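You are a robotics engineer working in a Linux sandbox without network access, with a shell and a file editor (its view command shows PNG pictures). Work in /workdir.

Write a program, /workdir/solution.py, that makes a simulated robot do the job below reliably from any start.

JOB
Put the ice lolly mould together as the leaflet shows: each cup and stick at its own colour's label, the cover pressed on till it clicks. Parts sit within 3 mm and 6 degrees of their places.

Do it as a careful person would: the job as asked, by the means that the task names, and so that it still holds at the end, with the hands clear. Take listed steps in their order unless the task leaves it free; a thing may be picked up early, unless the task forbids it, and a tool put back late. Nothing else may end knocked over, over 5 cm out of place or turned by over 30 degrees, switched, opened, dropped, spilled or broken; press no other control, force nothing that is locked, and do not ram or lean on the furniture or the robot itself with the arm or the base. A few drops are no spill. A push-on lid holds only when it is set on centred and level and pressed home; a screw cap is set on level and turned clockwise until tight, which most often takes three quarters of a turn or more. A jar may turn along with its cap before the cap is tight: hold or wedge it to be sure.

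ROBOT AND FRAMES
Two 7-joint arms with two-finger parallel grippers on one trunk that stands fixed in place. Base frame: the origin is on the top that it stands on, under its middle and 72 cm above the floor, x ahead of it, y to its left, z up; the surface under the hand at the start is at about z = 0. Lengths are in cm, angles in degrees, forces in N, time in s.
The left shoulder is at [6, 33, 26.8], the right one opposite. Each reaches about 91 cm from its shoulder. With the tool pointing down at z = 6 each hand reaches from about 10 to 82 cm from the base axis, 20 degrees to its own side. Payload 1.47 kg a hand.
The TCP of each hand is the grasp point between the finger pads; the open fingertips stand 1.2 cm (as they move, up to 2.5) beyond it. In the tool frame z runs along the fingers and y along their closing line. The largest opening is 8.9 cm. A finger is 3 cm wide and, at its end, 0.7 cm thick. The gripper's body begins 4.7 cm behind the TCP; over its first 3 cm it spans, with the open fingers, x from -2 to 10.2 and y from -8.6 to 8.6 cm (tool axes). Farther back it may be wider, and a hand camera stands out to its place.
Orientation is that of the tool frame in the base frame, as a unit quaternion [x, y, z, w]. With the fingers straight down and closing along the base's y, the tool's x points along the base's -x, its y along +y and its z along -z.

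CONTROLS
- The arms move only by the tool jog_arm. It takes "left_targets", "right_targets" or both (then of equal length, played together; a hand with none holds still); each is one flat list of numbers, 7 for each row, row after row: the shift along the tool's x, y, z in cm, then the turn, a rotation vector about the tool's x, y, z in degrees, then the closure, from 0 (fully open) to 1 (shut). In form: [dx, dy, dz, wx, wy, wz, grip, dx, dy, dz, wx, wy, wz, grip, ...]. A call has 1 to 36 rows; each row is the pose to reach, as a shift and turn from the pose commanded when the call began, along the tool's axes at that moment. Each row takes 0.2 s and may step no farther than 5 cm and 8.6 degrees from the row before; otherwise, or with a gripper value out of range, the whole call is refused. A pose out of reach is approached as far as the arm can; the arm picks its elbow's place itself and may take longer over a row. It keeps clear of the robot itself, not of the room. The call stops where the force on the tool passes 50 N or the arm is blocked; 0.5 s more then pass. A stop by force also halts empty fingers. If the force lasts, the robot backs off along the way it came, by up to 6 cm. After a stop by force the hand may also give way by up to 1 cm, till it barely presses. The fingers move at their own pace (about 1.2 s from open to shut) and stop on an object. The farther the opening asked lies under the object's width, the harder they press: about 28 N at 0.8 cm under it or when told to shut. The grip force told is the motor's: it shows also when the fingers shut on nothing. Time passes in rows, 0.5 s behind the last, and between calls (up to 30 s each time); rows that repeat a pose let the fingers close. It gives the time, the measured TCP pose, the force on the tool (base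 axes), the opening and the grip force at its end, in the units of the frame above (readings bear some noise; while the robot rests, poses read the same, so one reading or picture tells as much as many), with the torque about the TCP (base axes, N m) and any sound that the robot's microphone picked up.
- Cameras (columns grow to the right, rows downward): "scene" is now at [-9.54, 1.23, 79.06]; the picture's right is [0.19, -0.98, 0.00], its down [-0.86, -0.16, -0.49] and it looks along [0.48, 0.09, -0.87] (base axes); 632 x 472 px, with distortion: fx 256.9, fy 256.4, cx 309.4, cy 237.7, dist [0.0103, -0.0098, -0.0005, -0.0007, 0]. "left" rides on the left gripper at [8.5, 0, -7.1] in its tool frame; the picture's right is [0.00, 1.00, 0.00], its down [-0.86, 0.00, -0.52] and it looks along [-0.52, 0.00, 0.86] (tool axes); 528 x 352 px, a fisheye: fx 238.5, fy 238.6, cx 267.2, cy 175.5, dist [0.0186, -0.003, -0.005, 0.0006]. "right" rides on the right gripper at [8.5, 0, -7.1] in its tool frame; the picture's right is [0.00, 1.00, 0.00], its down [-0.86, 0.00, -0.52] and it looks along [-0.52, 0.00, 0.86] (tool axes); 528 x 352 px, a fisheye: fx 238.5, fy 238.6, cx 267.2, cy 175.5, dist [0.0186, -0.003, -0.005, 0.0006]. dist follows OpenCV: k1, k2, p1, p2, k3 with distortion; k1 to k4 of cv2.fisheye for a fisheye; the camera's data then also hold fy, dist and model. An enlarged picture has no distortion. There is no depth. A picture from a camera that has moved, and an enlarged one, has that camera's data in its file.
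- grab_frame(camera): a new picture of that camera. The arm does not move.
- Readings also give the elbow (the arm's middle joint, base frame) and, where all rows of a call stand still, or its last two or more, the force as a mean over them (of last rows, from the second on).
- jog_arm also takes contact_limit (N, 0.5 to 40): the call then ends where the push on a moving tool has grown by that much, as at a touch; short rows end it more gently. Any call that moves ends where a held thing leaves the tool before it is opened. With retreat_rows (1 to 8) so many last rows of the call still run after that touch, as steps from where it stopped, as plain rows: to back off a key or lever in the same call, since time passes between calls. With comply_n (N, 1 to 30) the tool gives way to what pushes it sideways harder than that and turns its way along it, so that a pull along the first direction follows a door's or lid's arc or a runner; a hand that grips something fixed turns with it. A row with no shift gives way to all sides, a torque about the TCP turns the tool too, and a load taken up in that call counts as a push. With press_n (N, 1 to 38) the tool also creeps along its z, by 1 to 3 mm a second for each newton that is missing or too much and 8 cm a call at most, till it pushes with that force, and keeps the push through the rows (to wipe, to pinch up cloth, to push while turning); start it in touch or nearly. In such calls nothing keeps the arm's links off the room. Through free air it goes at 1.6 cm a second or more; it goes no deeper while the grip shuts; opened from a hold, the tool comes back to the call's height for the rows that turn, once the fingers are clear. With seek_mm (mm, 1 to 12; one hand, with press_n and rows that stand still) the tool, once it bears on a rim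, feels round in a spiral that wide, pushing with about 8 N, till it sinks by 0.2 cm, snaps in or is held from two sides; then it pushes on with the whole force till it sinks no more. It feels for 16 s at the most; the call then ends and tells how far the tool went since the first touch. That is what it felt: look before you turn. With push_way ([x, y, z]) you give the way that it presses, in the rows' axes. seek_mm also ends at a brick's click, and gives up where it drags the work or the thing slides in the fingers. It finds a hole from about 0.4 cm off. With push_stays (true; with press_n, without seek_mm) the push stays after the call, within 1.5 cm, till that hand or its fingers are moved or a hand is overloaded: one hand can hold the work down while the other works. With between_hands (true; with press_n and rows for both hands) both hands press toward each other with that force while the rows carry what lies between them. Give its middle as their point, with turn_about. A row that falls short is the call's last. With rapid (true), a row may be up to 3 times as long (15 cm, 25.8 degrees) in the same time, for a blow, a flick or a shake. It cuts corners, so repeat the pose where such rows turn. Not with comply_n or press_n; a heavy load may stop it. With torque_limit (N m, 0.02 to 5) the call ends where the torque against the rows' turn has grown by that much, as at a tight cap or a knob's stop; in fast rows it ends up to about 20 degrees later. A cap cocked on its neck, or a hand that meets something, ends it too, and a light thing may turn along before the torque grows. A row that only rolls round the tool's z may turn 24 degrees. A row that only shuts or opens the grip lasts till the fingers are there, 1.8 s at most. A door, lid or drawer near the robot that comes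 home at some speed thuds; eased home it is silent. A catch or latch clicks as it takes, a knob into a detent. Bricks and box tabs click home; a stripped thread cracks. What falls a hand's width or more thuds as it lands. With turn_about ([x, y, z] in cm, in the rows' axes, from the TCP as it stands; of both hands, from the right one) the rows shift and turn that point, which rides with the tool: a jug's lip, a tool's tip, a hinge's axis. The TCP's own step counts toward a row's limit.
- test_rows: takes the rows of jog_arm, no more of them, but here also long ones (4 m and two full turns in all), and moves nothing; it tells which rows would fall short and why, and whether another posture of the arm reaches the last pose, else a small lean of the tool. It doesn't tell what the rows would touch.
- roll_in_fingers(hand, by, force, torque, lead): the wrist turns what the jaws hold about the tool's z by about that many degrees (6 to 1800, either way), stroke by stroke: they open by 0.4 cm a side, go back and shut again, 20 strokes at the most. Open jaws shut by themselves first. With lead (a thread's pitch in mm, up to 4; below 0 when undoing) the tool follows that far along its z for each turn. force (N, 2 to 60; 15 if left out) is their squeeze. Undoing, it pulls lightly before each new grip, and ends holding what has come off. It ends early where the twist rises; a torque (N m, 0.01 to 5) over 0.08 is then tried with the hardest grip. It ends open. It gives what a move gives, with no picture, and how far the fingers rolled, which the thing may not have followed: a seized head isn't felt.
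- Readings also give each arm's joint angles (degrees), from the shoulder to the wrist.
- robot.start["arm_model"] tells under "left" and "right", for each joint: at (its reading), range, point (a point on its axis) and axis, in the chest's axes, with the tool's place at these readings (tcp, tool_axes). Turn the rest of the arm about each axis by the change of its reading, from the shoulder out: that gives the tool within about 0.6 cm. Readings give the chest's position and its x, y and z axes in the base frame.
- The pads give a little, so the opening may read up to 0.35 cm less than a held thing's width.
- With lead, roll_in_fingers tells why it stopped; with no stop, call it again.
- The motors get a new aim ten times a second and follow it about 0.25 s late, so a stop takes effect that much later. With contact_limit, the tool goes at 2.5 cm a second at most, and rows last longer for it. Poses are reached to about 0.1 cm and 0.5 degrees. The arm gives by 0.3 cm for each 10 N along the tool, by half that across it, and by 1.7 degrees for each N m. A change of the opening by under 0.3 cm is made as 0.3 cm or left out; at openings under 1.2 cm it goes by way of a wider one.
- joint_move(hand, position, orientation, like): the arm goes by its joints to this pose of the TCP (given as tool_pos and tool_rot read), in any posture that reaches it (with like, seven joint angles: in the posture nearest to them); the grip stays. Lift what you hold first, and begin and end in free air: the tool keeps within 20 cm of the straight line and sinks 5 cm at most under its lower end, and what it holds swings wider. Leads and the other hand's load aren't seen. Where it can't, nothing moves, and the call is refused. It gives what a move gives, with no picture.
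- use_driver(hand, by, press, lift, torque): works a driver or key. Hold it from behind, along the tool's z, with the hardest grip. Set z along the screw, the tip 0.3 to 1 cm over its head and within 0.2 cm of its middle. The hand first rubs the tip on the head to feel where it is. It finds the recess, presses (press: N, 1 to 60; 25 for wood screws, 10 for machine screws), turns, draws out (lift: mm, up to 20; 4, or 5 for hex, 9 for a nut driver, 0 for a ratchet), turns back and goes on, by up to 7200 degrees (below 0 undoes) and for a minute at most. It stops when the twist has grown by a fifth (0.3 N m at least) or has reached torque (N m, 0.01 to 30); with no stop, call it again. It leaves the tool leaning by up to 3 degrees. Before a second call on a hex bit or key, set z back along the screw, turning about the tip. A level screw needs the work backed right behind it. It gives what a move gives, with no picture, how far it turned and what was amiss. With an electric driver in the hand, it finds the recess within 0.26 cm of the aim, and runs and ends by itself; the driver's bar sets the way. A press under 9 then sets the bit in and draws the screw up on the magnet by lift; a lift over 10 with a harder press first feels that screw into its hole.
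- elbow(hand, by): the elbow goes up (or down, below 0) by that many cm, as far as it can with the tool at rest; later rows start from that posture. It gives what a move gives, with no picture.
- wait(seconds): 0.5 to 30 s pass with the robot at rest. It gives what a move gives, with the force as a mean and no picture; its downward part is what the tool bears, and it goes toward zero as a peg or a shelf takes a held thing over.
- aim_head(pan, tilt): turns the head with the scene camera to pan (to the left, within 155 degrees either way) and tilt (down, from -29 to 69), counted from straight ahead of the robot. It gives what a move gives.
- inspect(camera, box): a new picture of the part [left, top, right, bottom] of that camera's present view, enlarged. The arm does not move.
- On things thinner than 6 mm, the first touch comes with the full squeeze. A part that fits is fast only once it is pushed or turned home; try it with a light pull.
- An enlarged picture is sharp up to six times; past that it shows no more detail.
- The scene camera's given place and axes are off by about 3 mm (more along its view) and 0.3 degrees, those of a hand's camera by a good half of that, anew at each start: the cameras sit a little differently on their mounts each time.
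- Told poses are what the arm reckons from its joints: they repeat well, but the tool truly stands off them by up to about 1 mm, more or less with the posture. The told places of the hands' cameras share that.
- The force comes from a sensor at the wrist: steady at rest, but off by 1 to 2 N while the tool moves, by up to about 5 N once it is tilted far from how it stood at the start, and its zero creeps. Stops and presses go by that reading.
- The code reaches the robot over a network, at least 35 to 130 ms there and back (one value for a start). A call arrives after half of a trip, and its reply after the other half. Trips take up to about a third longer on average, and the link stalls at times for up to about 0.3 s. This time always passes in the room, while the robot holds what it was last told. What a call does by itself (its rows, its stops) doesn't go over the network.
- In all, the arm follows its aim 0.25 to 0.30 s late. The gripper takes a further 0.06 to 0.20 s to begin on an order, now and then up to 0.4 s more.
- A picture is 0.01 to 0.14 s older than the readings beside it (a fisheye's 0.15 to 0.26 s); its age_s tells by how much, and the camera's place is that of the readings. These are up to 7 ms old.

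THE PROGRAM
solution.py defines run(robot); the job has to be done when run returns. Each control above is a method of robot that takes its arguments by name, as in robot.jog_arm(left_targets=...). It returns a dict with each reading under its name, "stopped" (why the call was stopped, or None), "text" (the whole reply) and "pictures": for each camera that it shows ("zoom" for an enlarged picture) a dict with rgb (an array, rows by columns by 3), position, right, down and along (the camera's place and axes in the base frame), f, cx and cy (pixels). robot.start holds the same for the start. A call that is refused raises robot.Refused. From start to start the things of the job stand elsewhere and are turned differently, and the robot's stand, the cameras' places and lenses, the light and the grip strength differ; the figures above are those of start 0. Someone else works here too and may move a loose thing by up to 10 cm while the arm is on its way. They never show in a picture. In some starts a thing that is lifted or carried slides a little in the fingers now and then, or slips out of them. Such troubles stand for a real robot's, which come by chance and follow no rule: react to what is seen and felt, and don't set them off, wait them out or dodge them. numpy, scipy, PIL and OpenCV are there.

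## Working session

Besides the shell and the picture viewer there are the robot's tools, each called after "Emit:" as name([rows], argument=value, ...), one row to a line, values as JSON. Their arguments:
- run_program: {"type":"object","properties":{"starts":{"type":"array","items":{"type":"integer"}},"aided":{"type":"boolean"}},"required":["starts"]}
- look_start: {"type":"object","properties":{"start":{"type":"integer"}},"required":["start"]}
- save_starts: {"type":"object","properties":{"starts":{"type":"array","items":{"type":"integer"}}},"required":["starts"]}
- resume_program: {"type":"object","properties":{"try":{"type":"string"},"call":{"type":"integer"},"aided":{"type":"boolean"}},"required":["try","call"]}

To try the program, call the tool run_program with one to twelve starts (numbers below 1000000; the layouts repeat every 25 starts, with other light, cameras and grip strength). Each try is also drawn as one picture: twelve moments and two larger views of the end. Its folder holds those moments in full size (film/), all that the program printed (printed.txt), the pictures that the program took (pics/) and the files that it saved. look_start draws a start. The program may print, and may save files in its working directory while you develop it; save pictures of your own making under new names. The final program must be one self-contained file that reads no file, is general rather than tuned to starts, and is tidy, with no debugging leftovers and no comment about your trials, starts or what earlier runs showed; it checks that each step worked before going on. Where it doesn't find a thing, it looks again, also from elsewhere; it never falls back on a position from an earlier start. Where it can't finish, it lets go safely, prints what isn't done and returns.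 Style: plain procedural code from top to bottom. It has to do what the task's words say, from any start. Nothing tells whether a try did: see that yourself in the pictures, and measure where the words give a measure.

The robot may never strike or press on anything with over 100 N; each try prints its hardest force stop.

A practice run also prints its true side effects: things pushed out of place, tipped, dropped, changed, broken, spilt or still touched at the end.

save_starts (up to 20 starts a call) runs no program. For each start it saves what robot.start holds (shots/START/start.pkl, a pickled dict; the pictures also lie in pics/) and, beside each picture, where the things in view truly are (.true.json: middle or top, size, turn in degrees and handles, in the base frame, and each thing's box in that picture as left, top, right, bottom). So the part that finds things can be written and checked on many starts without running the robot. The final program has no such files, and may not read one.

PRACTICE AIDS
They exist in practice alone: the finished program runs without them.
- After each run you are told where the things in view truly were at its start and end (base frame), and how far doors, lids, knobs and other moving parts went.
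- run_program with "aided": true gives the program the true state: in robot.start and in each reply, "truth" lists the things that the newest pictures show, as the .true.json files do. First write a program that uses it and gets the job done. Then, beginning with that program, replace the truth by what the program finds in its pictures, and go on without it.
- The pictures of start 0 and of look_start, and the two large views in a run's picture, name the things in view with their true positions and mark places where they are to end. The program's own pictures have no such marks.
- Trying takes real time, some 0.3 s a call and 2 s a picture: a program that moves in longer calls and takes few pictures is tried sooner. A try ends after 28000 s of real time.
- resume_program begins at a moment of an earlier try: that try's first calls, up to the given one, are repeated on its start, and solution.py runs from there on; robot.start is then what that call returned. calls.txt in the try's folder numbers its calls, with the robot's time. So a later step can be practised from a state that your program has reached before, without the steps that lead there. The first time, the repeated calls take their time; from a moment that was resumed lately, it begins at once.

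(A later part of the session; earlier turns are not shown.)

```bash
cd /workdir && cat src/p5_looking.py
```

```text
# ---------------------------------------------------------------- looking

DOWN = turn(x=180)
SURE = 0.55  # a thing is taken as seen when this share of its edges is found


def calibrate(hand):
    """How far a hand's camera is off its told place, from where it sees the fingers."""
    fingers, share = fit(rig['lenses'][hand], finger_shape(width(hand)), tool(hand), tool(hand),
                         [0.3, 0.3, 0.3, 0.02, 0.02, 0.02], 'dark', reach=0.5)
    return (inverse(tool(hand)) @ fingers)[:3, 3] * (share > 0.25)


def take_picture(camera, centre=None, radius=0.0):
    """A new picture; with `centre`, an enlarged one of what lies within `radius` of it."""
    if centre is None:
        picture = dict(call('grab_frame', camera=camera)['pictures'][camera])
    else:
        lens = rig['lenses'][camera]
        if camera in HANDS:
            centre = carry(rig[camera]['tool'] @ inverse(tool(camera)), centre)
        size = np.array(lens['rgb'].shape[1::-1])
        half = min(lens['f'] * np.arctan2(radius, np.linalg.norm(centre - lens['position'])), size.min() / 2)
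        half = half * (size / size.min() if camera == 'scene' else 1)
        middle = np.clip(project(lens, centre), half, size - half)
        box = np.r_[middle - half, middle + half].round().astype(int).tolist()
        picture = dict(call('inspect', camera=camera, box=box)['pictures']['zoom'])
    if camera in HANDS:
        picture['position'] = picture['position'] - tool(camera)[:3, :3] @ rig[camera]['offset']
    return balanced(picture, rig['gains'][camera])


def close_up(camera, name, pose):
    """An enlarged picture of a thing that is at this pose."""
    shape = SHAPES[kind_of(name)]
    return take_picture(camera, carry(pose, middle_of(shape)), np.linalg.norm(np.ptp(corners_of(shape), axis=0)) / 2)


def shape_of(name, pose):
    if name == 'rack' and 'cover' in mounted:
        return COVERED_RACK
    if kind_of(name) == 'stick' and slope(pose[:3, 2]) < 30:
        return SLOTTED_STICK
    return SHAPES[kind_of(name)]


def low_hands():
    return [(hand_shape(width(hand)), tool(hand)) for hand in HANDS if tool(hand)[2, 3] < 55]


def screens(name, pose):
    """The shapes and poses of all that may hide a thing which is at this pose."""
    poses = {other_name: other_pose for other_name, other_pose in things.items() if other_name != name}
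    if name == 'rack':
        poses.update({part: pose @ places[part] for part in mounted})
        if 'cover' in mounted:
            del poses['cover']
    poses.update({part: tool(hand) @ held for hand, (part, held) in loads.items() if part != name})
    return [(SHAPES[kind_of(part)], at) for part, at in poses.items() if apart(at, pose)[0] < 30] + low_hands()


def nearest_way_round(pose, like):
    """The parts look the same after half a turn about their own z."""
    return min(pose, pose @ turn(z=180), key=lambda option: apart(option, like)[1])


def note(name, pose):
    things[name] = pose
    if name == 'rack':
        things.update({part: pose @ places[part] for part in mounted})


def refit(picture, name, pose, reach, freely=False):
    """Fits a thing to its edges. Unless it lies askew, it may only slide and turn about the vertical."""
    shape = shape_of(name, pose)
    spread = [0.7, 0.7, 0.7, 8, 8, 8] if freely or name in askew else [3, 3, 0.1, 0.15, 0.15, 20]
    return fit(picture, shape, pose, shift(*carry(pose, middle_of(shape))), spread, colour_of(name),
               screens(name, pose), reach)


def likeliest(fits):
    return max(fits, key=lambda result: result[1], default=(None, 0.0))


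def measure(picture, name):
    """Measures exactly where a thing is, in an enlarged picture."""
    pose, share = likeliest(refit(picture, name, things[name], reach) for reach in (0.5, 1.0))
    if share < SURE:
        raise Setback(f'the {name} has been moved')
    note(name, pose)


def lookalikes(name):
    """The shapes and poses of all that may be mistaken for a thing: drawings, labels, and things of its colour."""
    names = ['leaflet'] + ['rack', 'wood stand'] * (name == 'cover')
    names += [part for part in PARTS if colour_of(name) and colour_of(part) == colour_of(name)]
    found = [(SHAPES[kind_of(part)], things[part]) for part in names if part != name and part in things.keys() - lost]
    if name in places and colour_of(name):
        found.append((LABEL, things['rack'] @ shift(places[name][0, 3])))
    return found


def is_in_view(picture, name, pose):
    corners = carry(pose, corners_of(shape_of(name, pose)))
    return (in_frame(picture, project(picture, corners)).mean() > 0.7
            and screened(picture['position'], corners, screens(name, pose)).mean() < 0.55)


def is_plausible(picture, name, pose):
    """Whether a thing at this pose would be on the table and in good view, with no lookalike in its place."""
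    middle = carry(pose, middle_of(shape_of(name, pose)))
    x, y, _ = carry(inverse(rig['table']), middle)
    return (-TABLE_SIZE[0] < x < 0 < y < TABLE_SIZE[1] and is_in_view(picture, name, pose)
            and not screened(picture['position'], middle[None], lookalikes(name), -1.0)[0])


def locate(picture, name):
    """Seeks a thing all over a picture. Gives its likeliest pose and the share of its edges that show there."""
    if kind_of(name) in OUTLINES:
        starts = [pose for _, pose in large_guesses(picture, kind_of(name))[:4]]
        starts += [pose @ resting('cover', DOWN) for pose in starts if name == 'cover']
    else:
        starts = []
        for options in small_guesses(picture, colour_of(name)):
            least = max(0.3, options[0][0] - 0.12)
            starts += [pose for overlap, kind, pose in options if kind == kind_of(name) and overlap > least][:4]
    starts = [pose for pose in starts if is_plausible(picture, name, pose)]
    if name in lost:
        starts += [things['rack'] @ place for part, place in places.items()
                   if kind_of(part) == kind_of(name) and part not in mounted]
    if name in things:
        starts = [things[name]] * (name not in lost) + [nearest_way_round(pose, things[name]) for pose in starts]
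    pose, share = likeliest(refit(picture, name, pose, 1.0) for pose in starts)
    if name == 'rack' and 0.4 < share < 0.9:  # its row of holes also fits when it is one hole off
        others = [refit(picture, name, pose @ shift(side * (HOLES[1] - HOLES[0])), 1.0) for side in (-1, 1)]
        return likeliest([(pose, share)] + [(moved, found - 0.08) for moved, found in others])
    return pose, share


def patch_view(picture, name, last):
    """Where a picture shows a part's colour: the eye, rays, weights and free lengths that `askew_guesses` takes.

    Much else is as pale as the cover, so that is sought only round the spot where it last was.
    """
    chances = ramp(np.linalg.norm(GRID - last[:2], axis=-1), 25 if name == 'cover' else 1e3, 0) ** 3
    found = patch_rays(picture, colour_of(name) or 'pale', lookalikes(name) + low_hands(), chances, rig['random'])
    if not found:
        return None
    eye, (rays, weights) = picture['position'], found
    lengths = free_lengths(eye, rays, screens(name, shift(*spot_of(eye, rays))))
    return eye, rays, weights, np.where(weights > 0, np.inf, np.minimum(lengths, eye[2] / -rays[:, 2]))


def spot_of(eye, rays, *_):
    return eye - rays.mean(0) * (eye[2] - 4) / rays[:, 2].mean()


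def locate_askew(picture, name, views):
    """Seeks a part that may lie anyhow, from its patches in several views, and fits it in the newest picture."""
    fits = [(score, *refit(picture, name, pose, 0.6, True))
            for score, pose in askew_guesses(kind_of(name), views, rig['random'])[:8]
            if score > 0.5 and is_in_view(picture, name, pose)]
    return max(fits, key=lambda result: 2 * result[0] + result[2], default=(0.0, None, 0.0))[1:]


def sight(picture, name):
    """Finds a thing anew where it should show, and tells whether it still is about where it was."""
    pose, share = locate(picture, name)
    if share < SURE:
        lost.add(name)
        raise Setback(f'the {name} is not where it was')
    distance, angle = apart(pose, things[name])
    note(name, pose)
    return distance < 2.5 and angle < 20


def loose_things():
    return [name for name in ['rack', 'wood stand', *PARTS] if name not in mounted + [held for held, _ in loads.values()]]


def look_round(picture, name):
    """Notes where the things near one are, and those not found so far, as far as the picture shows them well."""
    for neighbour in loose_things():
        known = things.get(neighbour)
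        if known is None or neighbour != name and apart(known, things[name])[0] < 22:
            pose, share = locate(picture, neighbour)
            if share > 0.68 and (known is None or apart(pose, known)[0] < 14):
                note(neighbour, pose)


def go_and_look(poses, hands):
    """Brings the hand that gets there most easily to one of these poses; gives that hand, if there is one."""
    ways = [[pose] for pose in poses]
    for hand in sorted(hands, key=lambda hand: best_way(hand, ways, width(hand), loads.get(hand), mate=[])[0]):
        if start_way(hand, ways, width(hand)) is not None:
            return hand
    return None


def recognise(name, pictures):
    """Notes where a thing rests, if one of the pictures shows that; gives the share of its edges that were found."""
    if name in lost:
        askew.discard(name)
    pose, share = likeliest(locate(picture, name) for picture in pictures)
    if share > SURE:
        note(name, pose)
        lost.discard(name)
    return share


def survey(needed):
    """Looks over the table for all loose things, and then from nearer till the needed one is made out well."""
    park_empty_hands()
    last = things[needed][:3, 3] * [1, 1, 0] if needed in things else np.array([35.0, 0, 0])
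    pictures = [take_picture('scene', carry(rig['table'], [-40, y, 3]), 32) for y in (25, 55, 85)]
    shares = {name: recognise(name, pictures) for name in loose_things()}
    if shares[needed] > (0.8 + 0.03 * rig['setbacks'] if needed in PARTS else SURE) and not misses:
        return
    views = [view for view in (patch_view(picture, needed, last) for picture in pictures) if view][:1]
    spots = [carry(rig['table'], [x, y, 0]) for x in (-28, -52) for y in (18, 42, 66, 90)]
    spots = sorted([last] + spots, key=lambda spot: np.linalg.norm(spot - last))
    for look in range(12):
        spot = spot_of(*views[-1]) if views and look % 4 < 3 else spots.pop(0) if spots else last
        spot = spot[:2] + rig['random'].uniform(-6, 6, 2) * (look > 0)
        hand = go_and_look([shift(*spot, 26) @ turn(z=yaw) @ DOWN for yaw in range(0, 360, 45)], list(loads) or HANDS)
        if hand:
            picture = take_picture(hand)
            share, view = recognise(needed, [picture]), patch_view(picture, needed, last)
            views += [view] if view else []
            if view and len(views) > 1:
                pose, askew_share = locate_askew(picture, needed, views[-3:])
                if askew_share > max(share + 0.08, 0.7):
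                    things[needed], share = pose, askew_share
                    askew.add(needed)
                    lost.discard(needed)
            if share > 0.7:
                return
    if needed in lost or needed not in things:
        raise Setback(f'the {needed} is nowhere to be seen')


def read_labels(picture):
    """Notes where each part belongs, if the picture shows the four labels; tells whether it does."""
    rack = things['rack']
    side = np.sign(carry(inverse(rack), picture['position'])[1])
    spots = carry(rack, [[(hole + x, side * LABEL_Y, LABEL_Z + z) for x in np.linspace(-1.4, 1.4, 9)
                          for z in (-0.3, 0, 0.3)] for hole in HOLES])
    pixels = project(picture, spots)
    hidden = screened(picture['position'], spots.reshape(-1, 3), screens('rack', rack)).reshape(len(HOLES), -1)
    shown = in_frame(picture, pixels) & ~hidden
    matches = {colour: (read(tint(picture, colour), pixels) * shown).mean(1) for colour in COLOURS}
    order = max(itertools.permutations(COLOURS), key=lambda order: sum(matches[c][k] for k, c in enumerate(order)))
    own = sorted(matches[colour][k] for k, colour in enumerate(order))
    if own[1] < 0.2 or sum(own) < 0.8 * np.sum(list(matches.values())):
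        return False
    places['cover'] = shift(z=RACK_TOP)
    for colour, hole in zip(order, HOLES):
        places[colour + ' cup'] = shift(hole, 0, RACK_TOP - CUP_RIM)
        places[colour + ' stick'] = shift(hole, 0, RACK_TOP + COVER_TOP - BLADE)
    rig['labelled'] = rack
    note('rack', rack)
    return True


def find_places():
    """The labels are on one long side of the rack: tries the head's camera, then a hand's from either side."""
    picture = close_up('scene', 'rack', things['rack'])
    if read_labels(picture):
        return
    near = np.sign(carry(inverse(things['rack']), picture['position'])[1])
    for side in (-near, near):
        poses = [things['rack'] @ shift(y=side * LABEL_Y) @ turn(z=90 * side + yaw) @ shift(out, 0, 20) @ DOWN
                 for yaw in (-20, 0, 20) for out in rig['random'].uniform([0, 3], [3, 6])]
        hand = go_and_look(poses, HANDS)
        if hand:
            sight(take_picture(hand), 'rack')
            if read_labels(close_up(hand, 'rack', things['rack'])):
                return
    raise Setback('the labels cannot be read')
```

```bash
cd /workdir && cat src/p6_task.py
```

```text
# ---------------------------------------------------------------- handling the parts

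# How each kind of part may be held by its top: a cost, the width that the fingers close on, and the point between them.
TOP_GRIPS = {'cup': ((0, 5.5, shift(z=7.5)), (8, 3.3, shift(z=7.5) @ turn(z=90))),
             'cover': ((0, 5.6, shift(z=1.8)), (3, 5.6, shift(x=-3, z=1.8)), (3, 5.6, shift(x=3, z=1.8))),
             'stick': ((0, 1.0, shift(z=7.2) @ turn(z=90)), (8, 2.2, shift(z=7.2)))}
# How it may be held when it lies: a cost, its axes along which the fingers may close, and the block between them.
SIDE_GRIPS = {'cup': ((0, (0, 1), block(1.22, 2.22, 0.2, 4.6)), (8, (0, 1), block(1.65, 2.75, CUP_RIM, CUP_TOP)),
                      (20, (2,), block(1.0, 2.0, 0, CUP_TOP))),
              'cover': [(0, (1, 2), block(2, 2.8, COVER_FOOT, COVER_TOP, x=x)) for x in (-7, 7)]
              + [(0, (1,), block(1.1, 2.4, 0, COVER_FOOT, x=x)) for x in PINS],
              'stick': ((0, (0, 1), block(0.15, 0.65, 0.3, 4.7)), (8, (0, 1), block(0.5, 1.1, 6.0, STICK_TOP)),
                        (16, (2,), block(1.4, 2.2, BLADE, GUARD_TOP)), (20, (1,), block(0.7, 2.4, BLADE, GUARD_TOP)))}
# The height of a part's foot while it is carried, and just before it goes into its place.
CARRY, HOVER = 14.5, {'cup': 9.0, 'cover': 10.6, 'stick': 10.0}
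# How far beside the rack a held part leaves the view of it free.
BESIDE = {'cup': 9.0, 'cover': 14.0, 'stick': 9.0}
# How much wider than a part the fingers open: as a rule, and where room is short.
PLAY, TIGHT_PLAY = 2.0, 1.2
NEAR = 4.5   # from this far before its grip a hand takes a last look at a part
PULL = 7.0   # how far a part is pulled from where it cannot be gripped
TOUCH = 3.0  # the force, in N, that counts as a touch
WITHIN_REACH = np.array([33.0, 0.0, 0.0])  # the middle of the patch that both hands reach well
PATIENCE = 15


def top_grips(across, point):
    """Grips from above round a point, upright or leaning and either way round; with their costs."""
    grips = []
    for cost, lean, aside in ((0, 0, 0), (4, -20, 0), (7, 15, 0), (12, 45, 1)):
        depth = (1 - (1.3 - aside) * abs(np.sin(np.radians(lean)))) / np.cos(np.radians(lean))
        grips += [(cost, point @ turn(z=flip) @ DOWN @ turn(y=lean) @ shift(aside, 0, depth - tip_reach(across)))
                  for flip in (0, 180)]
    return grips


def usual_grips(name):
    _, across, point = TOP_GRIPS[kind_of(name)][0]
    return across, [grip for _, grip in top_grips(across, point)[:2]]


def side_grips(name, opening, axis, centre, half):
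    """At each lean, the best grip on a block of a lying part for which the fingers have room; with their costs."""
    pose, across, grips = things[name] @ centre, 2 * half[axis], []
    level = shift(*pose[:3, 3]) @ turn(z=heading(pose[:3, axis]) + 90) @ turn(x=slope(pose[:3, axis]) - 90) @ DOWN
    points = carry(pose, list(itertools.product(*np.linspace(-half, half, 7).T)))
    nearby = [part for part in things if part == 'leaflet' or apart(things[part], pose)[0] < 30]
    balls = np.vstack([hand_spheres(across + 0.5)] + [hand_spheres(opening) - [0, 0, back, 0] for back in (0, 0.6, 2, 4)])
    aside, depth = np.mgrid[-2.4:2.5:0.6, 1.3:-2.1:-0.25].reshape(2, -1)
    shifts = np.column_stack([aside, 0 * aside, depth - tip_reach(across)])
    for lean, flip in itertools.product((0, -20, 15, -35, 30, -50, 45, 60), (0, 180)):
        frame = level @ turn(z=flip) @ turn(y=lean)
        x, _, z = carry(inverse(frame), points).T
        covered = ((np.abs(x - aside[:, None]) < 1.1) & (z < depth[:, None] - 0.65)).any(1)
        centres = carry(frame, shifts[:, None] + balls[:, :3])
        room = (np.minimum(centres[..., 2] - 0.2, gaps_to(centres, nearby)) - balls[:, 3]).min(1)
        costs = np.where(covered & (room > 0.08), abs(lean) / 4 + 2 * np.abs(aside) + 2 * (1.3 - depth), np.inf)
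        if np.isfinite(costs.min()):
            grips.append((costs.min(), inverse(things[name]) @ frame @ shift(*shifts[costs.argmin()])))
    return grips


def grips_for(name):
    """Yields the ways to pick a part up as it now rests, as (cost, width, opening, grips with their own costs)."""
    pose, kind = things[name], kind_of(name)
    for surcharge, play in ((0, PLAY), (20, TIGHT_PLAY)):
        for cost, across, point in TOP_GRIPS[kind] if is_upright(pose) else ():
            yield cost + surcharge, across, across + play, top_grips(across, point)
        for cost, axes, (centre, half) in () if is_upright(pose) else SIDE_GRIPS[kind]:
            for axis in axes:
                opening = min(2 * half[axis] + play, OPEN)
                grips = abs(pose[2, axis]) < 0.8 and side_grips(name, opening, axis, centre, half)
                if grips:
                    yield cost + surcharge + 10 * abs(pose[2, axis]), 2 * half[axis], opening, grips


def leaves_top_free(name, grip, across):
    """Whether the other hand could take a part by its top while it is held in this grip."""
    top_width, tops = usual_grips(name)
    giver, taker = hand_spheres(across + PLAY), hand_spheres(top_width + PLAY)
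    return any((cdist(carry(grip, giver[:, :3]), carry(top, taker[:, :3])) - giver[:, 3:] - taker[:, 3]).min() > 0.6
               for top in tops)


def is_upright(pose):
    return slope(pose[:3, 2]) < 35


def picking_way(name, grip):
    """The tool's poses on its way to a grip: down from above, and for a lying part along the fingers at the end."""
    goal = things[name] @ grip
    near = things[name] @ shift(z=NEAR) @ grip if is_upright(things[name]) else goal @ shift(z=-NEAR)
    return line(shift(z=CARRY - 1 - NEAR) @ near, near, 3) + [goal]


def placing_ways(name, grip):
    """Ways that show the rack from beside it and then lead a part, held in this grip, into its place."""
    ways = []
    for flip, side in itertools.product((0, 180), (-1, 1)):
        seat = things['rack'] @ places[name] @ turn(z=flip)
        above = shift(z=CARRY - seat[2, 3]) @ seat @ grip
        beside = things['rack'] @ shift(z=CARRY) @ turn(z=flip) @ grip @ shift(y=side * BESIDE[kind_of(name)])
        ways.append(line(shift(z=above[2, 3] - beside[2, 3]) @ beside, above, 3)[:-1] + line(above, seat @ grip, 3))
    return ways


def picking_plan(hand, name, cost, across, opening, options):
    """The least cost of these grips for a hand; then the hand, the width, the opening, the grips and their costs."""
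    grips, extra = [grip for _, grip in options], cost + np.array([own for own, _ in options], float)
    for miss in misses:
        extra += [25 * np.less(apart(miss, things[name] @ grip), (1.5, 12)).all() for grip in grips]
    if is_upright(things[name]):
        placing = [best_way(hand, placing_ways(name, grip), across + PLAY, (name, inverse(grip)), name, [])[0]
                   for grip in grips[::2]]
        extra += np.minimum(np.repeat(placing, 2), 60 if kind_of(name) == 'stick' else 20)
    else:
        extra += [0 if leaves_top_free(name, grip, across) else 20 for grip in grips]
    costs = rate_ways(hand, [picking_way(name, grip) for grip in grips], opening, None, name, [])[0] + extra
    return costs.min(), hand, across, opening, grips, extra


def picking_plans(name):
    """The plans to pick a part up, the best first; kinds of grip that cannot beat it are left out."""
    plans = []
    for option in grips_for(name):
        if plans and plans[0][0] < option[0] + 4:
            break
        plans = sorted(plans + [picking_plan(hand, name, *option) for hand in HANDS], key=lambda plan: plan[0])
    return plans


def feel_way(hand, goal, name):
    """Moves the fingers slowly toward a part, and gives up if they touch something too soon."""
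    if apart(rig[hand]['aim'], goal)[0] > 0.1:
        slide(hand, goal, 0.5, contact_limit=TOUCH)
    if apart(tool(hand), goal)[0] > 0.5:
        slide(hand, tool(hand) @ shift(z=-4))
        raise Setback(f'the fingers met something on their way to the {name}')


def close_on(hand, name, grip, across):
    """Shuts the fingers on a part, and makes sure that they hold it."""
    opening = width(hand)
    set_opening(hand, across - 1.0)
    if not is_holding(hand, across) or width(hand) > across + 0.4:
        found = width(hand)
        set_opening(hand, opening)
        slide(hand, tool(hand) @ shift(z=-3))
        raise Setback(f'the fingers closed to {found} cm on the {name}')
    rig[hand]['holding'] = width(hand)
    loads[hand] = name, inverse(grip)


def let_go(hand):
    name, held = loads.pop(hand)
    things[name] = tool(hand) @ held
    set_opening(hand, width(hand) + PLAY)


def way_out(name):
    """The level step that takes a part farthest from its neighbours."""
    points = filling(name, things[name])
    steps = np.array([carry(turn(z=yaw), [PULL, 0, 0]) for yaw in range(0, 360, 30)])
    gaps = gaps_to(points + np.linspace(0.2 * steps, steps, 5)[:, :, None], things.keys() - {name}).min(2)
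    merits = np.minimum(gaps, 5).sum(0) - np.linalg.norm(points.mean(0) + steps - WITHIN_REACH, axis=1) / 3
    return steps[np.argmax(merits + rig['random'].uniform(0, rig['setbacks'] / 2, len(steps)))]


def draw_out(hand, name):
    """Draws a gripped part sideways till there is nothing above it that it could hook."""
    sweep, step = filling(name, things[name]) + np.arange(2, 8)[:, None, None] * UP, way_out(name)
    share = next((share for share in (0, 0.3, 0.6) if gaps_to(sweep + share * step, things.keys() - {name}).min() > 0.3), 1)
    if share:
        slide(hand, shift(*share * step + 0.3 * UP) @ tool(hand), 0.5, contact_limit=TOUCH)


def pull_clear(name):
    """Pulls a part over the table and away from its neighbours, with the shut fingertips on its top."""
    points, middle = filling(name, things[name]), carry(things[name], middle_of(SHAPES[kind_of(name)]))
    if points[:, 2].min() > 1.5 or kind_of(name) == 'stick' and is_upright(things[name]):
        return
    step = way_out(name)
    touches = [shift(*middle[:2], points[:, 2].max()) @ turn(z=heading(step) + yaw) @ DOWN @ turn(y=lean)
               @ shift(z=-tip_reach(0)) for lean in (0, -20, 20) for yaw in range(0, 360, 45)]
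    ways = [line(shift(z=CARRY - 3) @ touch, touch, 3) + [shift(*step) @ touch] for touch in touches]
    hand = min(HANDS, key=lambda hand: best_way(hand, ways, 0, None, name, [])[0])
    best = start_way(hand, ways, 0, name)
    if best is None:
        return
    before = things[name]
    stayed = sight(take_picture(hand), name)
    lost.add(name)
    if stayed:
        touch = shift(*(things[name] - before)[:2, 3]) @ touches[best]
        set_opening(hand, 0)
        reply = slide(hand, shift(z=0.5 - points[:, 2].max()) @ touch, 0.5, contact_limit=TOUCH)
        if reply['stopped'] and tool(hand)[2, 3] < touch[2, 3] + 0.8:
            slide(hand, shift(*step) @ tool(hand), 0.4, press_n=2 * TOUCH, push_way=(-tool(hand)[2, :3]).tolist())
        rise(hand)


def pick_up(name):
    for _, hand, across, opening, grips, extra in picking_plans(name) if len(misses) < 4 else ():
        best = start_way(hand, [picking_way(name, grip) for grip in grips], opening, name, extra)
        if best is not None:
            break
    else:
        del misses[:-1]
        if rig['setbacks']:
            pull_clear(name)
        lost.add(name)
        raise Setback(f'there was no room to grip the {name}')
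    set_opening(hand, opening)
    picture = take_picture(hand)
    stayed = sight(picture, name)
    look_round(picture, name)
    *_, near, goal = picking_way(name, grips[best])
    if not stayed or not is_free(hand, goal, name):
        raise Setback(f'the {name} or a thing near it has been moved')
    misses.append(goal)
    lost.add(name)
    slide(hand, shift(z=max(LOOSE_TOP + 3 - near[2, 3], 0)) @ near)
    feel_way(hand, near, name)
    measure(close_up(hand, name, things[name]), name)
    *_, near, goal = picking_way(name, grips[best])
    slide(hand, near)
    feel_way(hand, goal, name)
    close_on(hand, name, grips[best], across)
    misses.clear()
    lost.discard(name)
    askew.discard(name)
    if not is_upright(things[name]):
        draw_out(hand, name)
    if slope(things.pop(name)[:3, 2]) > 5:
        slide(hand, shift(*(near - goal)[:3, 3]) @ tool(hand), 0.5, contact_limit=2 * TOUCH)
    rise(hand, CARRY)


def check_grip(hand, camera):
    """Measures how a part sits in the fingers, between whose flats it may have slid and turned."""
    name, held = loads[hand]
    picture, pads = close_up(camera, name, tool(hand) @ held), tool(hand) @ shift(z=1.5)
    hands = [(hand_shape(width(side)), tool(side)) for side in {hand, camera}]

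    def fit_from(pose, *stages):
        for slack, reach in stages:
            pose, share = fit(picture, SHAPES[kind_of(name)], pose, pads,
                              [0.1 * slack, 0.3, 0.1 * slack, 0.5, slack, 1.5], colour_of(name), hands, reach)
        return share, pose

    share, pose = fit_from(tool(hand) @ held, (0.5, 0.5), (2.5, 0.25))
    if share < 0.85:
        starts = [shift(z=-slid) @ pads @ turn(y=tilt) @ inverse(pads) @ pose
                  for slid in (0, 0.7, 1.5) for tilt in (0, -6, 6, -15, 15)]
        share, pose = max([(share + 0.06, pose)] + [fit_from(start, (6, 0.6), (2.5, 0.25)) for start in starts],
                          key=lambda result: result[0])
    if share < SURE:
        return False
    loads[hand] = name, inverse(tool(hand)) @ pose
    if apart(loads[hand][1], held)[1] > 9:
        raise Setback(f'the {name} has turned in the fingers')
    return True


def hand_over(giver):
    """Turns a part upright in the air, holding it out toward the other hand, which takes it by its top."""
    taker, (name, held), random = other(giver), loads[giver], rig['random']
    across, grips = usual_grips(name)
    if not leaves_top_free(name, inverse(held), width(giver)):
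        set_down(giver)
        raise Setback(f'the {name} has to be gripped anew to pass it on')

    def approaches(spot):
        return [line(spot @ grip @ shift(z=-7), spot @ grip, 3) for grip in grips]

    tilt = max(slope((DOWN @ held)[:3, 2]) / 2, 45)
    spots = [shift(*random.uniform([24, -15, 22], [42, 15, 30])) @ turn(z=random.uniform(0, 360))
             @ turn(y=random.uniform(-tilt, tilt)) for _ in range(240)]
    spots = sorted(spots, key=lambda spot: (spot @ inverse(held))[1, 2] * rig[giver]['point'][0, 1])[:80]
    offers = [line(spot @ inverse(held), spot @ inverse(held) @ shift(z=-6), 2) for spot in spots]
    giving, postures = rate_ways(giver, offers, width(giver), loads[giver], None, [], 10)
    taking = rate_ways(taker, sum(map(approaches, spots), []), across + PLAY, None, None, [], 10)[0]
    costs = {k: giving[k] + best_way(taker, approaches(spots[k]), across + PLAY, mate=postures[k, :1])[0]
             for k in np.argsort(giving + taking.reshape(-1, 2).min(1))[:12]}
    best = min(costs, key=costs.get)
    if not np.isfinite(costs[best]):
        set_down(giver)
        raise Setback(f'the {name} has to be gripped anew to pass it on')
    park(taker, postures[best])
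    travel(giver, postures[best, 0])
    set_opening(taker, across + PLAY)
    best = start_way(taker, approaches(tool(giver) @ held), across + PLAY)
    if best is None:
        raise Setback(f'the {taker} hand cannot get at the {name}')
    if not check_grip(giver, taker):
        raise Setback(f'the {taker} hand does not see the {name}')
    goal = tool(giver) @ loads[giver][1] @ grips[best]
    slide(taker, goal @ shift(z=-4))
    feel_way(taker, goal, name)
    close_on(taker, name, grips[best], across)
    del loads[giver]
    set_opening(giver, width(giver) + PLAY)
    slide(giver, tool(giver) @ shift(z=-6))


def put_in(hand):
    """Takes the held part to its place and lowers it till it bears on something."""
    name, held = loads[hand]
    kind, ways = kind_of(name), placing_ways(name, inverse(held))
    best = start_way(hand, ways, width(hand) + PLAY)
    if best is None:
        set_down(hand)
        raise Setback(f'the {name} has to be gripped anew to reach its place')
    seat = ways[best][-1] @ held
    seen = check_grip(hand, hand)
    if not sight(take_picture(hand), 'rack'):
        raise Setback('the rack has been moved')

    def tool_at(height):
        goal = nearest_way_round(things['rack'] @ places[name], seat)
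        return shift(z=height - goal[2, 3]) @ goal @ inverse(loads[hand][1])

    if kind == 'cover':
        measure(close_up(hand, 'rack', things['rack']), 'rack')
    slide(hand, tool_at(CARRY))
    slide(hand, tool_at(HOVER[kind]), 0.5, contact_limit=TOUCH)
    if kind != 'cover':
        measure(take_picture(hand, carry(seat, [0, 0, 7]), 9), 'rack')
        slide(hand, tool_at(HOVER[kind]))
    slide(hand, tool_at(seat[2, 3] - 0.2), 0.3, contact_limit=2 * TOUCH if kind == 'cover' else TOUCH)
    lacking = (tool(hand) @ loads[hand][1])[2, 3] - seat[2, 3]
    if lacking > 1.2:
        if not seen or rig['setbacks'] % 3 == 2:
            set_down(hand)
        raise Setback(f'the {name} stopped {lacking:.1f} cm short of its place')
    let_go(hand)
    rise(hand, CARRY)
    return hand


def set_down(hand):
    """Sets the held part on a free patch of the table, where both hands reach it."""
    name, held = loads[hand]
    rise(hand, CARRY)
    bulk = np.vstack([hand_spheres(width(hand))[:, :3], filling(name, held)])
    stance = tool(hand) if slope(tool(hand)[:3, 2]) > 115 else DOWN
    stance = shift(*-(stance @ held)[:2, 3], -carry(stance, bulk)[:, 2].min()) @ stance
    lengths = {'leaflet': 24, 'rack': 12, 'cover': 12, 'wood stand': 10}
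    taken = [carry(pose, np.linspace([-1, 0, 0], [1, 0, 0], 9) * lengths.get(part, 0)) for part, pose in things.items()]
    taken = np.vstack(taken + [(0, 0, 0), (12, 0, 0), (12, 33, 0), (12, -33, 0)])
    spots = carry(rig['table'], [(x, y, 0) for x in range(-62, -15, 4) for y in range(14, 107, 4)])
    merits = np.minimum(cdist(spots, taken).min(1), 18) - np.linalg.norm(spots - WITHIN_REACH, axis=1) / 6
    goals = [shift(*spot) @ turn(z=yaw) @ stance for spot in spots[np.argsort(-merits)[:3]] for yaw in (0, 90, 180, 270)]
    start_way(hand, [line(shift(z=CARRY) @ goal, shift(z=1) @ goal, 3) for goal in goals], width(hand) + PLAY)
    slide(hand, shift(z=-1 - carry(tool(hand), bulk)[:, 2].min()) @ tool(hand), 0.5, contact_limit=TOUCH)
    let_go(hand)
    lost.add(name)
    rise(hand)


def look_at_place(name):
    """Brings a hand over a part's place; gives that hand."""
    above = things['rack'] @ places[name] @ shift(z=CARRY - 4)
    hand = go_and_look([above @ grip for grip in usual_grips(name)[1]], HANDS)
    if not hand:
        raise Setback(f'no hand gets over the place of the {name}')
    return hand


def press_cover(hand):
    """Presses on the middle of the cover with the shut fingers, harder and harder, till it clicks."""
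    set_opening(hand, 0)
    top = nearest_way_round(things['rack'] @ shift(z=RACK_TOP + COVER_TOP + tip_reach(0)) @ DOWN, tool(hand))
    slide(hand, shift(z=3) @ top)
    slide(hand, shift(z=-0.3) @ top, 0.3, contact_limit=TOUCH)
    if abs(tool(hand)[2, 3] - top[2, 3] - 0.3) < 1.0:
        for _ in range(10):
            if has_clicked() or slide(hand, shift(z=-0.25) @ rig[hand]['aim'])['stopped']:
                break
    rise(hand, CARRY)


def has_clicked():
    return any('snap' in sound or 'click' in sound for sound in sounds)


def check_place(picture, name):
    """Measures whether a part sits in its place."""
    rack, share = refit(picture, 'rack', things['rack'], 0.5)
    if share < SURE:
        lost.update(('rack', name))
        raise Setback('the rack has been moved')
    note('rack', rack)
    seat = rack @ places[name]
    pose, share = fit(picture, shape_of(name, seat), seat, seat @ shift(z=6 * (name != 'cover')),
                      [0.3, 0.3, 0.3, 3, 3, 5], colour_of(name), screens(name, seat), 0.6)
    distance, angle = apart(pose @ shift(z=4.5), seat @ shift(z=4.5))
    if share < 0.45 or distance > 0.55 or angle > 6:
        things[name] = pose
        lost.update([name] * (share < 0.45))
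        raise Setback(f'the {name} does not sit in its place')


def is_about_in_place(name):
    seat = things['rack'] @ places[name]
    distance, angle = apart(nearest_way_round(things[name], seat) @ shift(z=4.5), seat @ shift(z=4.5))
    return distance < 0.9 and angle < 10


def mount(name):
    """One attempt to bring a part to its place, from whatever state an earlier attempt has left."""
    for needed in ['rack'] + [name] * (not loads):
        if needed in lost or needed not in things:
            survey(needed)
    if np.greater(apart(things['rack'], rig['labelled']), (12, 35)).any():  # its two ends look alike
        find_places()
    if not loads and is_about_in_place(name):
        hand = look_at_place(name)
    else:
        if not loads:
            pick_up(name)
        for hand, (_, held) in list(loads.items()):
            if slope((DOWN @ held)[:3, 2]) > 50:
                hand_over(hand)
        hand = put_in(*loads)
    if name == 'cover' and not has_clicked():
        press_cover(hand)
    check_place(take_picture(hand, carry(things['rack'] @ places[name], [0, 0, 5]), 13), name)
    if name == 'cover' and not has_clicked():
        raise Setback('the cover has not clicked')
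    mounted.append(name)
    note('rack', things['rack'])


def persist(step, *arguments):
    """Tries a step again after a setback, with the hands lifted clear."""
    for rig['setbacks'] in itertools.count():
        try:
            return step(*arguments)
        except Setback as setback:
            if rig['setbacks'] >= PATIENCE:
                raise
            print(f'Trying again: {setback}.')
        for hand in HANDS:
            with contextlib.suppress(Setback):
                rise(hand, CARRY)


def get_bearings():
    if 'rack' in lost or not lost:
        survey('rack')
    find_places()


def run(robot):
    now.update(robot.start)
    gains = {camera: white_balance(picture) for camera, picture in now['pictures'].items()}
    lenses = {camera: balanced(picture, gains[camera]) for camera, picture in now['pictures'].items()}
    rig.update(robot=robot, random=np.random.default_rng(0), gains=gains, lenses=lenses)
    for hand in HANDS:
        rig[hand] = model_arm(hand)
        rig[hand].update(aim=tool(hand), closure=0.0, offset=calibrate(hand))
    overview = dict(rig['lenses']['scene'])
    rig['table'] = find_table(overview)
    things['leaflet'] = locate(overview, 'leaflet')[0]
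    try:
        persist(get_bearings)
        for name in PARTS:
            persist(mount, name)
    except Setback as setback:
        print(f'Giving up: {setback}. Not in place:', ', '.join(name for name in PARTS if name not in mounted))
    with contextlib.suppress(Setback):
        for hand in list(loads):
            set_down(hand)
    with contextlib.suppress(Setback):
        park_empty_hands()
```

```bash
cd /workdir && for s in 307 311 319 309 300; do echo "=== $s"; grep -n '##' runs/028_start$s/log.txt; done; echo; awk '/^10[0-9] /,/^130 /' runs/028_start307/log.txt | cut -c1-220 | head -120
```

```text
=== 307
218:## Trying again: the rack has been moved.
234:## Trying again: the cover stopped 2.3 cm short of its place.
246:## Trying again: the rack has been moved.
256:## Trying again: the rack has been moved.
510:## mounted 9 pictures 71 real 677 sim 466.5
=== 311
215:## Trying again: the rack has been moved.
441:## mounted 9 pictures 63 real 597 sim 436.5
=== 319
64:## Trying again: the yellow cup has slipped out of the fingers.
115:## Trying again: the yellow cup has slipped out of the fingers.
262:## Trying again: the green cup has slipped out of the fingers.
404:## Trying again: the cover has slipped out of the fingers.
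454:## Trying again: the rack has been moved.
491:## Trying again: the cover does not sit in its place.
698:## Trying again: the orange stick has slipped out of the fingers.
783:## mounted 9 pictures 98 real 958 sim 743.8
=== 309
270:## Trying again: the cover does not sit in its place.
495:## mounted 9 pictures 63 real 593 sim 433.7
=== 300
220:## Trying again: the cover stopped 2.4 cm short of its place.
431:## mounted 9 pictures 62 real 592 sim 423.1

100 t191 jog_arm left (17.67 16.44 12.99 yaw -99.9 tilt 160.1) w 7.45 F [-0.3, 0.2, -0.1] q [50, -35, 17, 163, -2, 67, -36]   
101 t194 jog_arm left (17.69 16.40 7.80 yaw -99.9 tilt 160.1) w 7.45 F [-0.1, 0.2, 0.0] q [48, -26, 19, 167, -4, 54, -33] guarded  
102 picture #32 left zoom f 261
      refit cover (17.74 16.99 0.01 yaw -99.9 tilt 0.1) share 0.90 moved 0.05 0.0 err -0.06 0.09 0.01 ang 0.2 truetilt 0
      refit cover (17.74 16.99 0.01 yaw -99.9 tilt 0.1) share 0.90 moved 0.05 0.0 err -0.06 0.09 0.01 ang 0.2 truetilt 0
103 t195 jog_arm left (17.69 16.41 7.80 yaw -99.9 tilt 160.2) w 7.45 F [0.0, 0.3, 0.1] q [48, -26, 19, 167, -4, 54, -33]   
104 t198 jog_arm left (17.70 16.42 3.26 yaw -99.8 tilt 160.1) w 7.45 F [-0.1, 0.2, 0.0] q [45, -15, 22, 169, -9, 42, -27] guarded  
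105 t200 jog_arm left (17.70 16.41 3.27 yaw -99.9 tilt 160.2) w 5.59 F [-0.1, 0.1, 0.1] q [45, -15, 22, 169, -9, 42, -27]   
106 t202 jog_arm left (17.71 16.41 17.82 yaw -99.9 tilt 160.2) w 5.59 F [-0.1, 0.2, -0.8] q [50, -40, 16, 158, -2, 77, -38]   
--- put_in left
107 t204 joint_move left (22.40 15.60 17.76 yaw -90.5 tilt 159.9) w 5.59 F [-0.1, 0.1, -0.8] q [40, -31, 16, 152, -4, 74, -36] dq 0  
--- check_grip left left
108 picture #33 left zoom f 223
      fit None (22.28 16.20 14.52 yaw -90.5 tilt 0.2) share 0.89 step [-0.05 -0.14  0.03] [-0. -0.  0.] err -0.12 0.10 0.02 ang 0.5 truetilt 0
      fit None (22.27 16.25 14.50 yaw -90.6 tilt 0.3) share 0.92 step [-0.05 -0.01 -0.02] [-0.1  0.2 -0.1] err -0.13 0.15 -0.00 ang 0.5 truetilt 0
109 picture #34 left wide f 238
      locate rack (36.10 15.71 0.12 yaw -91.0 tilt 0.0) share 0.73 err -0.40 -0.29 0.12 ang 1.0 truetilt 0 3.5s
110 picture #35 left zoom f 123
      refit rack (36.04 15.75 0.16 yaw -91.3 tilt 0.0) share 0.50 moved 0.08 0.4 err -0.46 -0.25 0.16 ang 1.3 truetilt 0
      refit rack (36.04 15.75 0.16 yaw -91.3 tilt 0.0) share 0.49 moved 0.08 0.4 err -0.46 -0.25 0.16 ang 1.3 truetilt 0
## Trying again: the rack has been moved.
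--- mount cover
--- put_in left
111 t208 joint_move left (22.20 15.35 17.81 yaw -91.0 tilt 159.9) w 5.59 F [-0.2, 0.3, -0.8] q [43, -30, 14, 152, -5, 74, -35] dq 0  
--- check_grip left left
112 picture #36 left zoom f 221
      fit None (22.07 16.00 14.53 yaw -91.0 tilt 0.2) share 0.90 step [ 0.01 -0.   -0.02] [-0.  -0.1  0. ] err -0.13 0.10 0.03 ang 0.2 truetilt 0
      fit None (22.07 16.00 14.53 yaw -91.0 tilt 0.2) share 0.90 step [-0.    0.   -0.01] [-0. -0. -0.] err -0.13 0.10 0.03 ang 0.2 truetilt 0
113 picture #37 left wide f 238
      locate rack (36.06 15.73 0.14 yaw -91.0 tilt 0.0) share 0.67 err -0.44 -0.27 0.14 ang 1.0 truetilt 0 4.7s
114 picture #38 left zoom f 123
      refit rack (36.01 15.58 0.19 yaw -91.3 tilt 0.0) share 0.56 moved 0.16 0.3 err -0.49 -0.42 0.19 ang 1.3 truetilt 0
      refit rack (36.01 15.59 0.19 yaw -91.3 tilt 0.0) share 0.58 moved 0.16 0.3 err -0.49 -0.41 0.19 ang 1.3 truetilt 0
115 t212 jog_arm left (36.13 15.00 17.75 yaw -91.0 tilt 160.0) w 5.59 F [-0.3, 0.1, -1.0] q [33, -10, 7, 135, -16, 68, -44]   
116 t214 jog_arm left (36.10 14.98 13.87 yaw -91.0 tilt 159.9) w 5.59 F [0.1, 0.2, -0.6] q [33, -6, 7, 138, -17, 61, -41] guarded  
117 t216 jog_arm left (36.12 14.97 12.66 yaw -91.1 tilt 160.0) w 5.59 F [0.1, -0.2, 0.4] q [33, -5, 7, 139, -18, 59, -40] guarded stopped in row 7 (left hand): the force on the tool changed by as much 
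## Trying again: the cover stopped 2.3 cm short of its place.
118 t217 jog_arm left (36.06 14.97 17.82 yaw -91.0 tilt 160.0) w 5.59 F [-0.2, 0.1, -0.9] q [33, -10, 7, 135, -15, 68, -44]   
--- mount cover
--- put_in left
119 t220 joint_move left (31.77 -2.33 29.59 yaw -87.5 tilt 162.5) w 5.59 F [0.1, -0.2, -1.0] q [43, -20, 14, 130, -6, 55, -27] dq 1  
120 t224 joint_move left (49.86 15.83 17.77 yaw 88.6 tilt 160.0) w 5.59 F [0.0, 0.0, -1.0] q [14, 1, 0, 127, 26, 50, 86] dq 5  
--- check_grip left left
121 picture #39 left zoom f 221
      fit None (49.78 15.18 14.52 yaw 88.6 tilt 0.2) share 0.95 step [-0.02  0.22  0.04] [ 0.1 -0.2  0. ] err -0.12 -0.12 0.02 ang 0.5 truetilt 0
      fit None (49.77 15.18 14.53 yaw 88.6 tilt 0.2) share 0.95 step [-0.    0.    0.01] [ 0. -0. -0.] err -0.13 -0.12 0.03 ang 0.5 truetilt 0
122 picture #40 left wide f 238
      locate rack (36.69 20.38 0.14 yaw -90.3 tilt 0.0) share 0.67 err 0.19 4.38 0.14 ang 0.3 truetilt 0 1.1s
## Trying again: the rack has been moved.
--- mount cover
--- put_in left
123 t226 joint_move left (50.70 20.93 17.76 yaw 89.6 tilt 160.0) w 5.59 F [0.0, 0.0, -1.0] q [11, 1, -4, 127, 25, 53, 81] dq 5  
--- check_grip left left
124 picture #41 left zoom f 222
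      fit None (50.67 20.28 14.55 yaw 89.5 tilt 0.1) share 0.96 step [-0.   -0.05  0.03] [ 0.   0.1 -0. ] err -0.13 -0.12 0.05 ang 0.5 truetilt 0
      fit None (50.67 20.28 14.56 yaw 89.5 tilt 0.1) share 0.95 step [0.   0.   0.01] [0. 0. 0.] err -0.13 -0.12 0.06 ang 0.5 truetilt 0
125 picture #42 left wide f 238
      locate rack (36.58 15.89 0.01 yaw -90.3 tilt 0.0) share 0.84 err 0.08 -0.11 0.01 ang 0.3 truetilt 0 2.1s
## Trying again: the rack has been moved.
--- mount cover
--- put_in left
126 t232 joint_move left (45.26 20.84 22.52 yaw -67.8 tilt 157.0) w 5.59 F [-0.1, 0.1, -1.0] q [31, 6, -9, 108, -7, 87, -43] dq 7  
127 t233 joint_move left (50.59 15.15 17.70 yaw -90.4 tilt 160.0) w 5.59 F [-0.2, 0.1, -0.6] q [41, 13, -12, 110, -16, 68, -54] dq 4  
--- check_grip left left
128 picture #43 left zoom f 223
      fit None (50.42 15.75 14.44 yaw -90.3 tilt 0.4) share 0.90 step [ 0.05 -0.17 -0.06] [-0.  -0.1  0. ] err -0.18 0.05 0.04 ang 0.5 truetilt 0
      fit None (50.42 15.73 14.43 yaw -90.3 tilt 0.5) share 0.93 step [ 0.02  0.   -0.01] [-0.  -0.1  0. ] err -0.18 0.03 0.03 ang 0.5 truetilt 0
129 picture #44 left wide f 238
      locate rack (36.58 15.77 0.04 yaw -90.7 tilt 0.1) share 0.89 err 0.08 -0.23 0.04 ang 0.7 truetilt 0 2.3s
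130 picture #45 left zoom f 123
```

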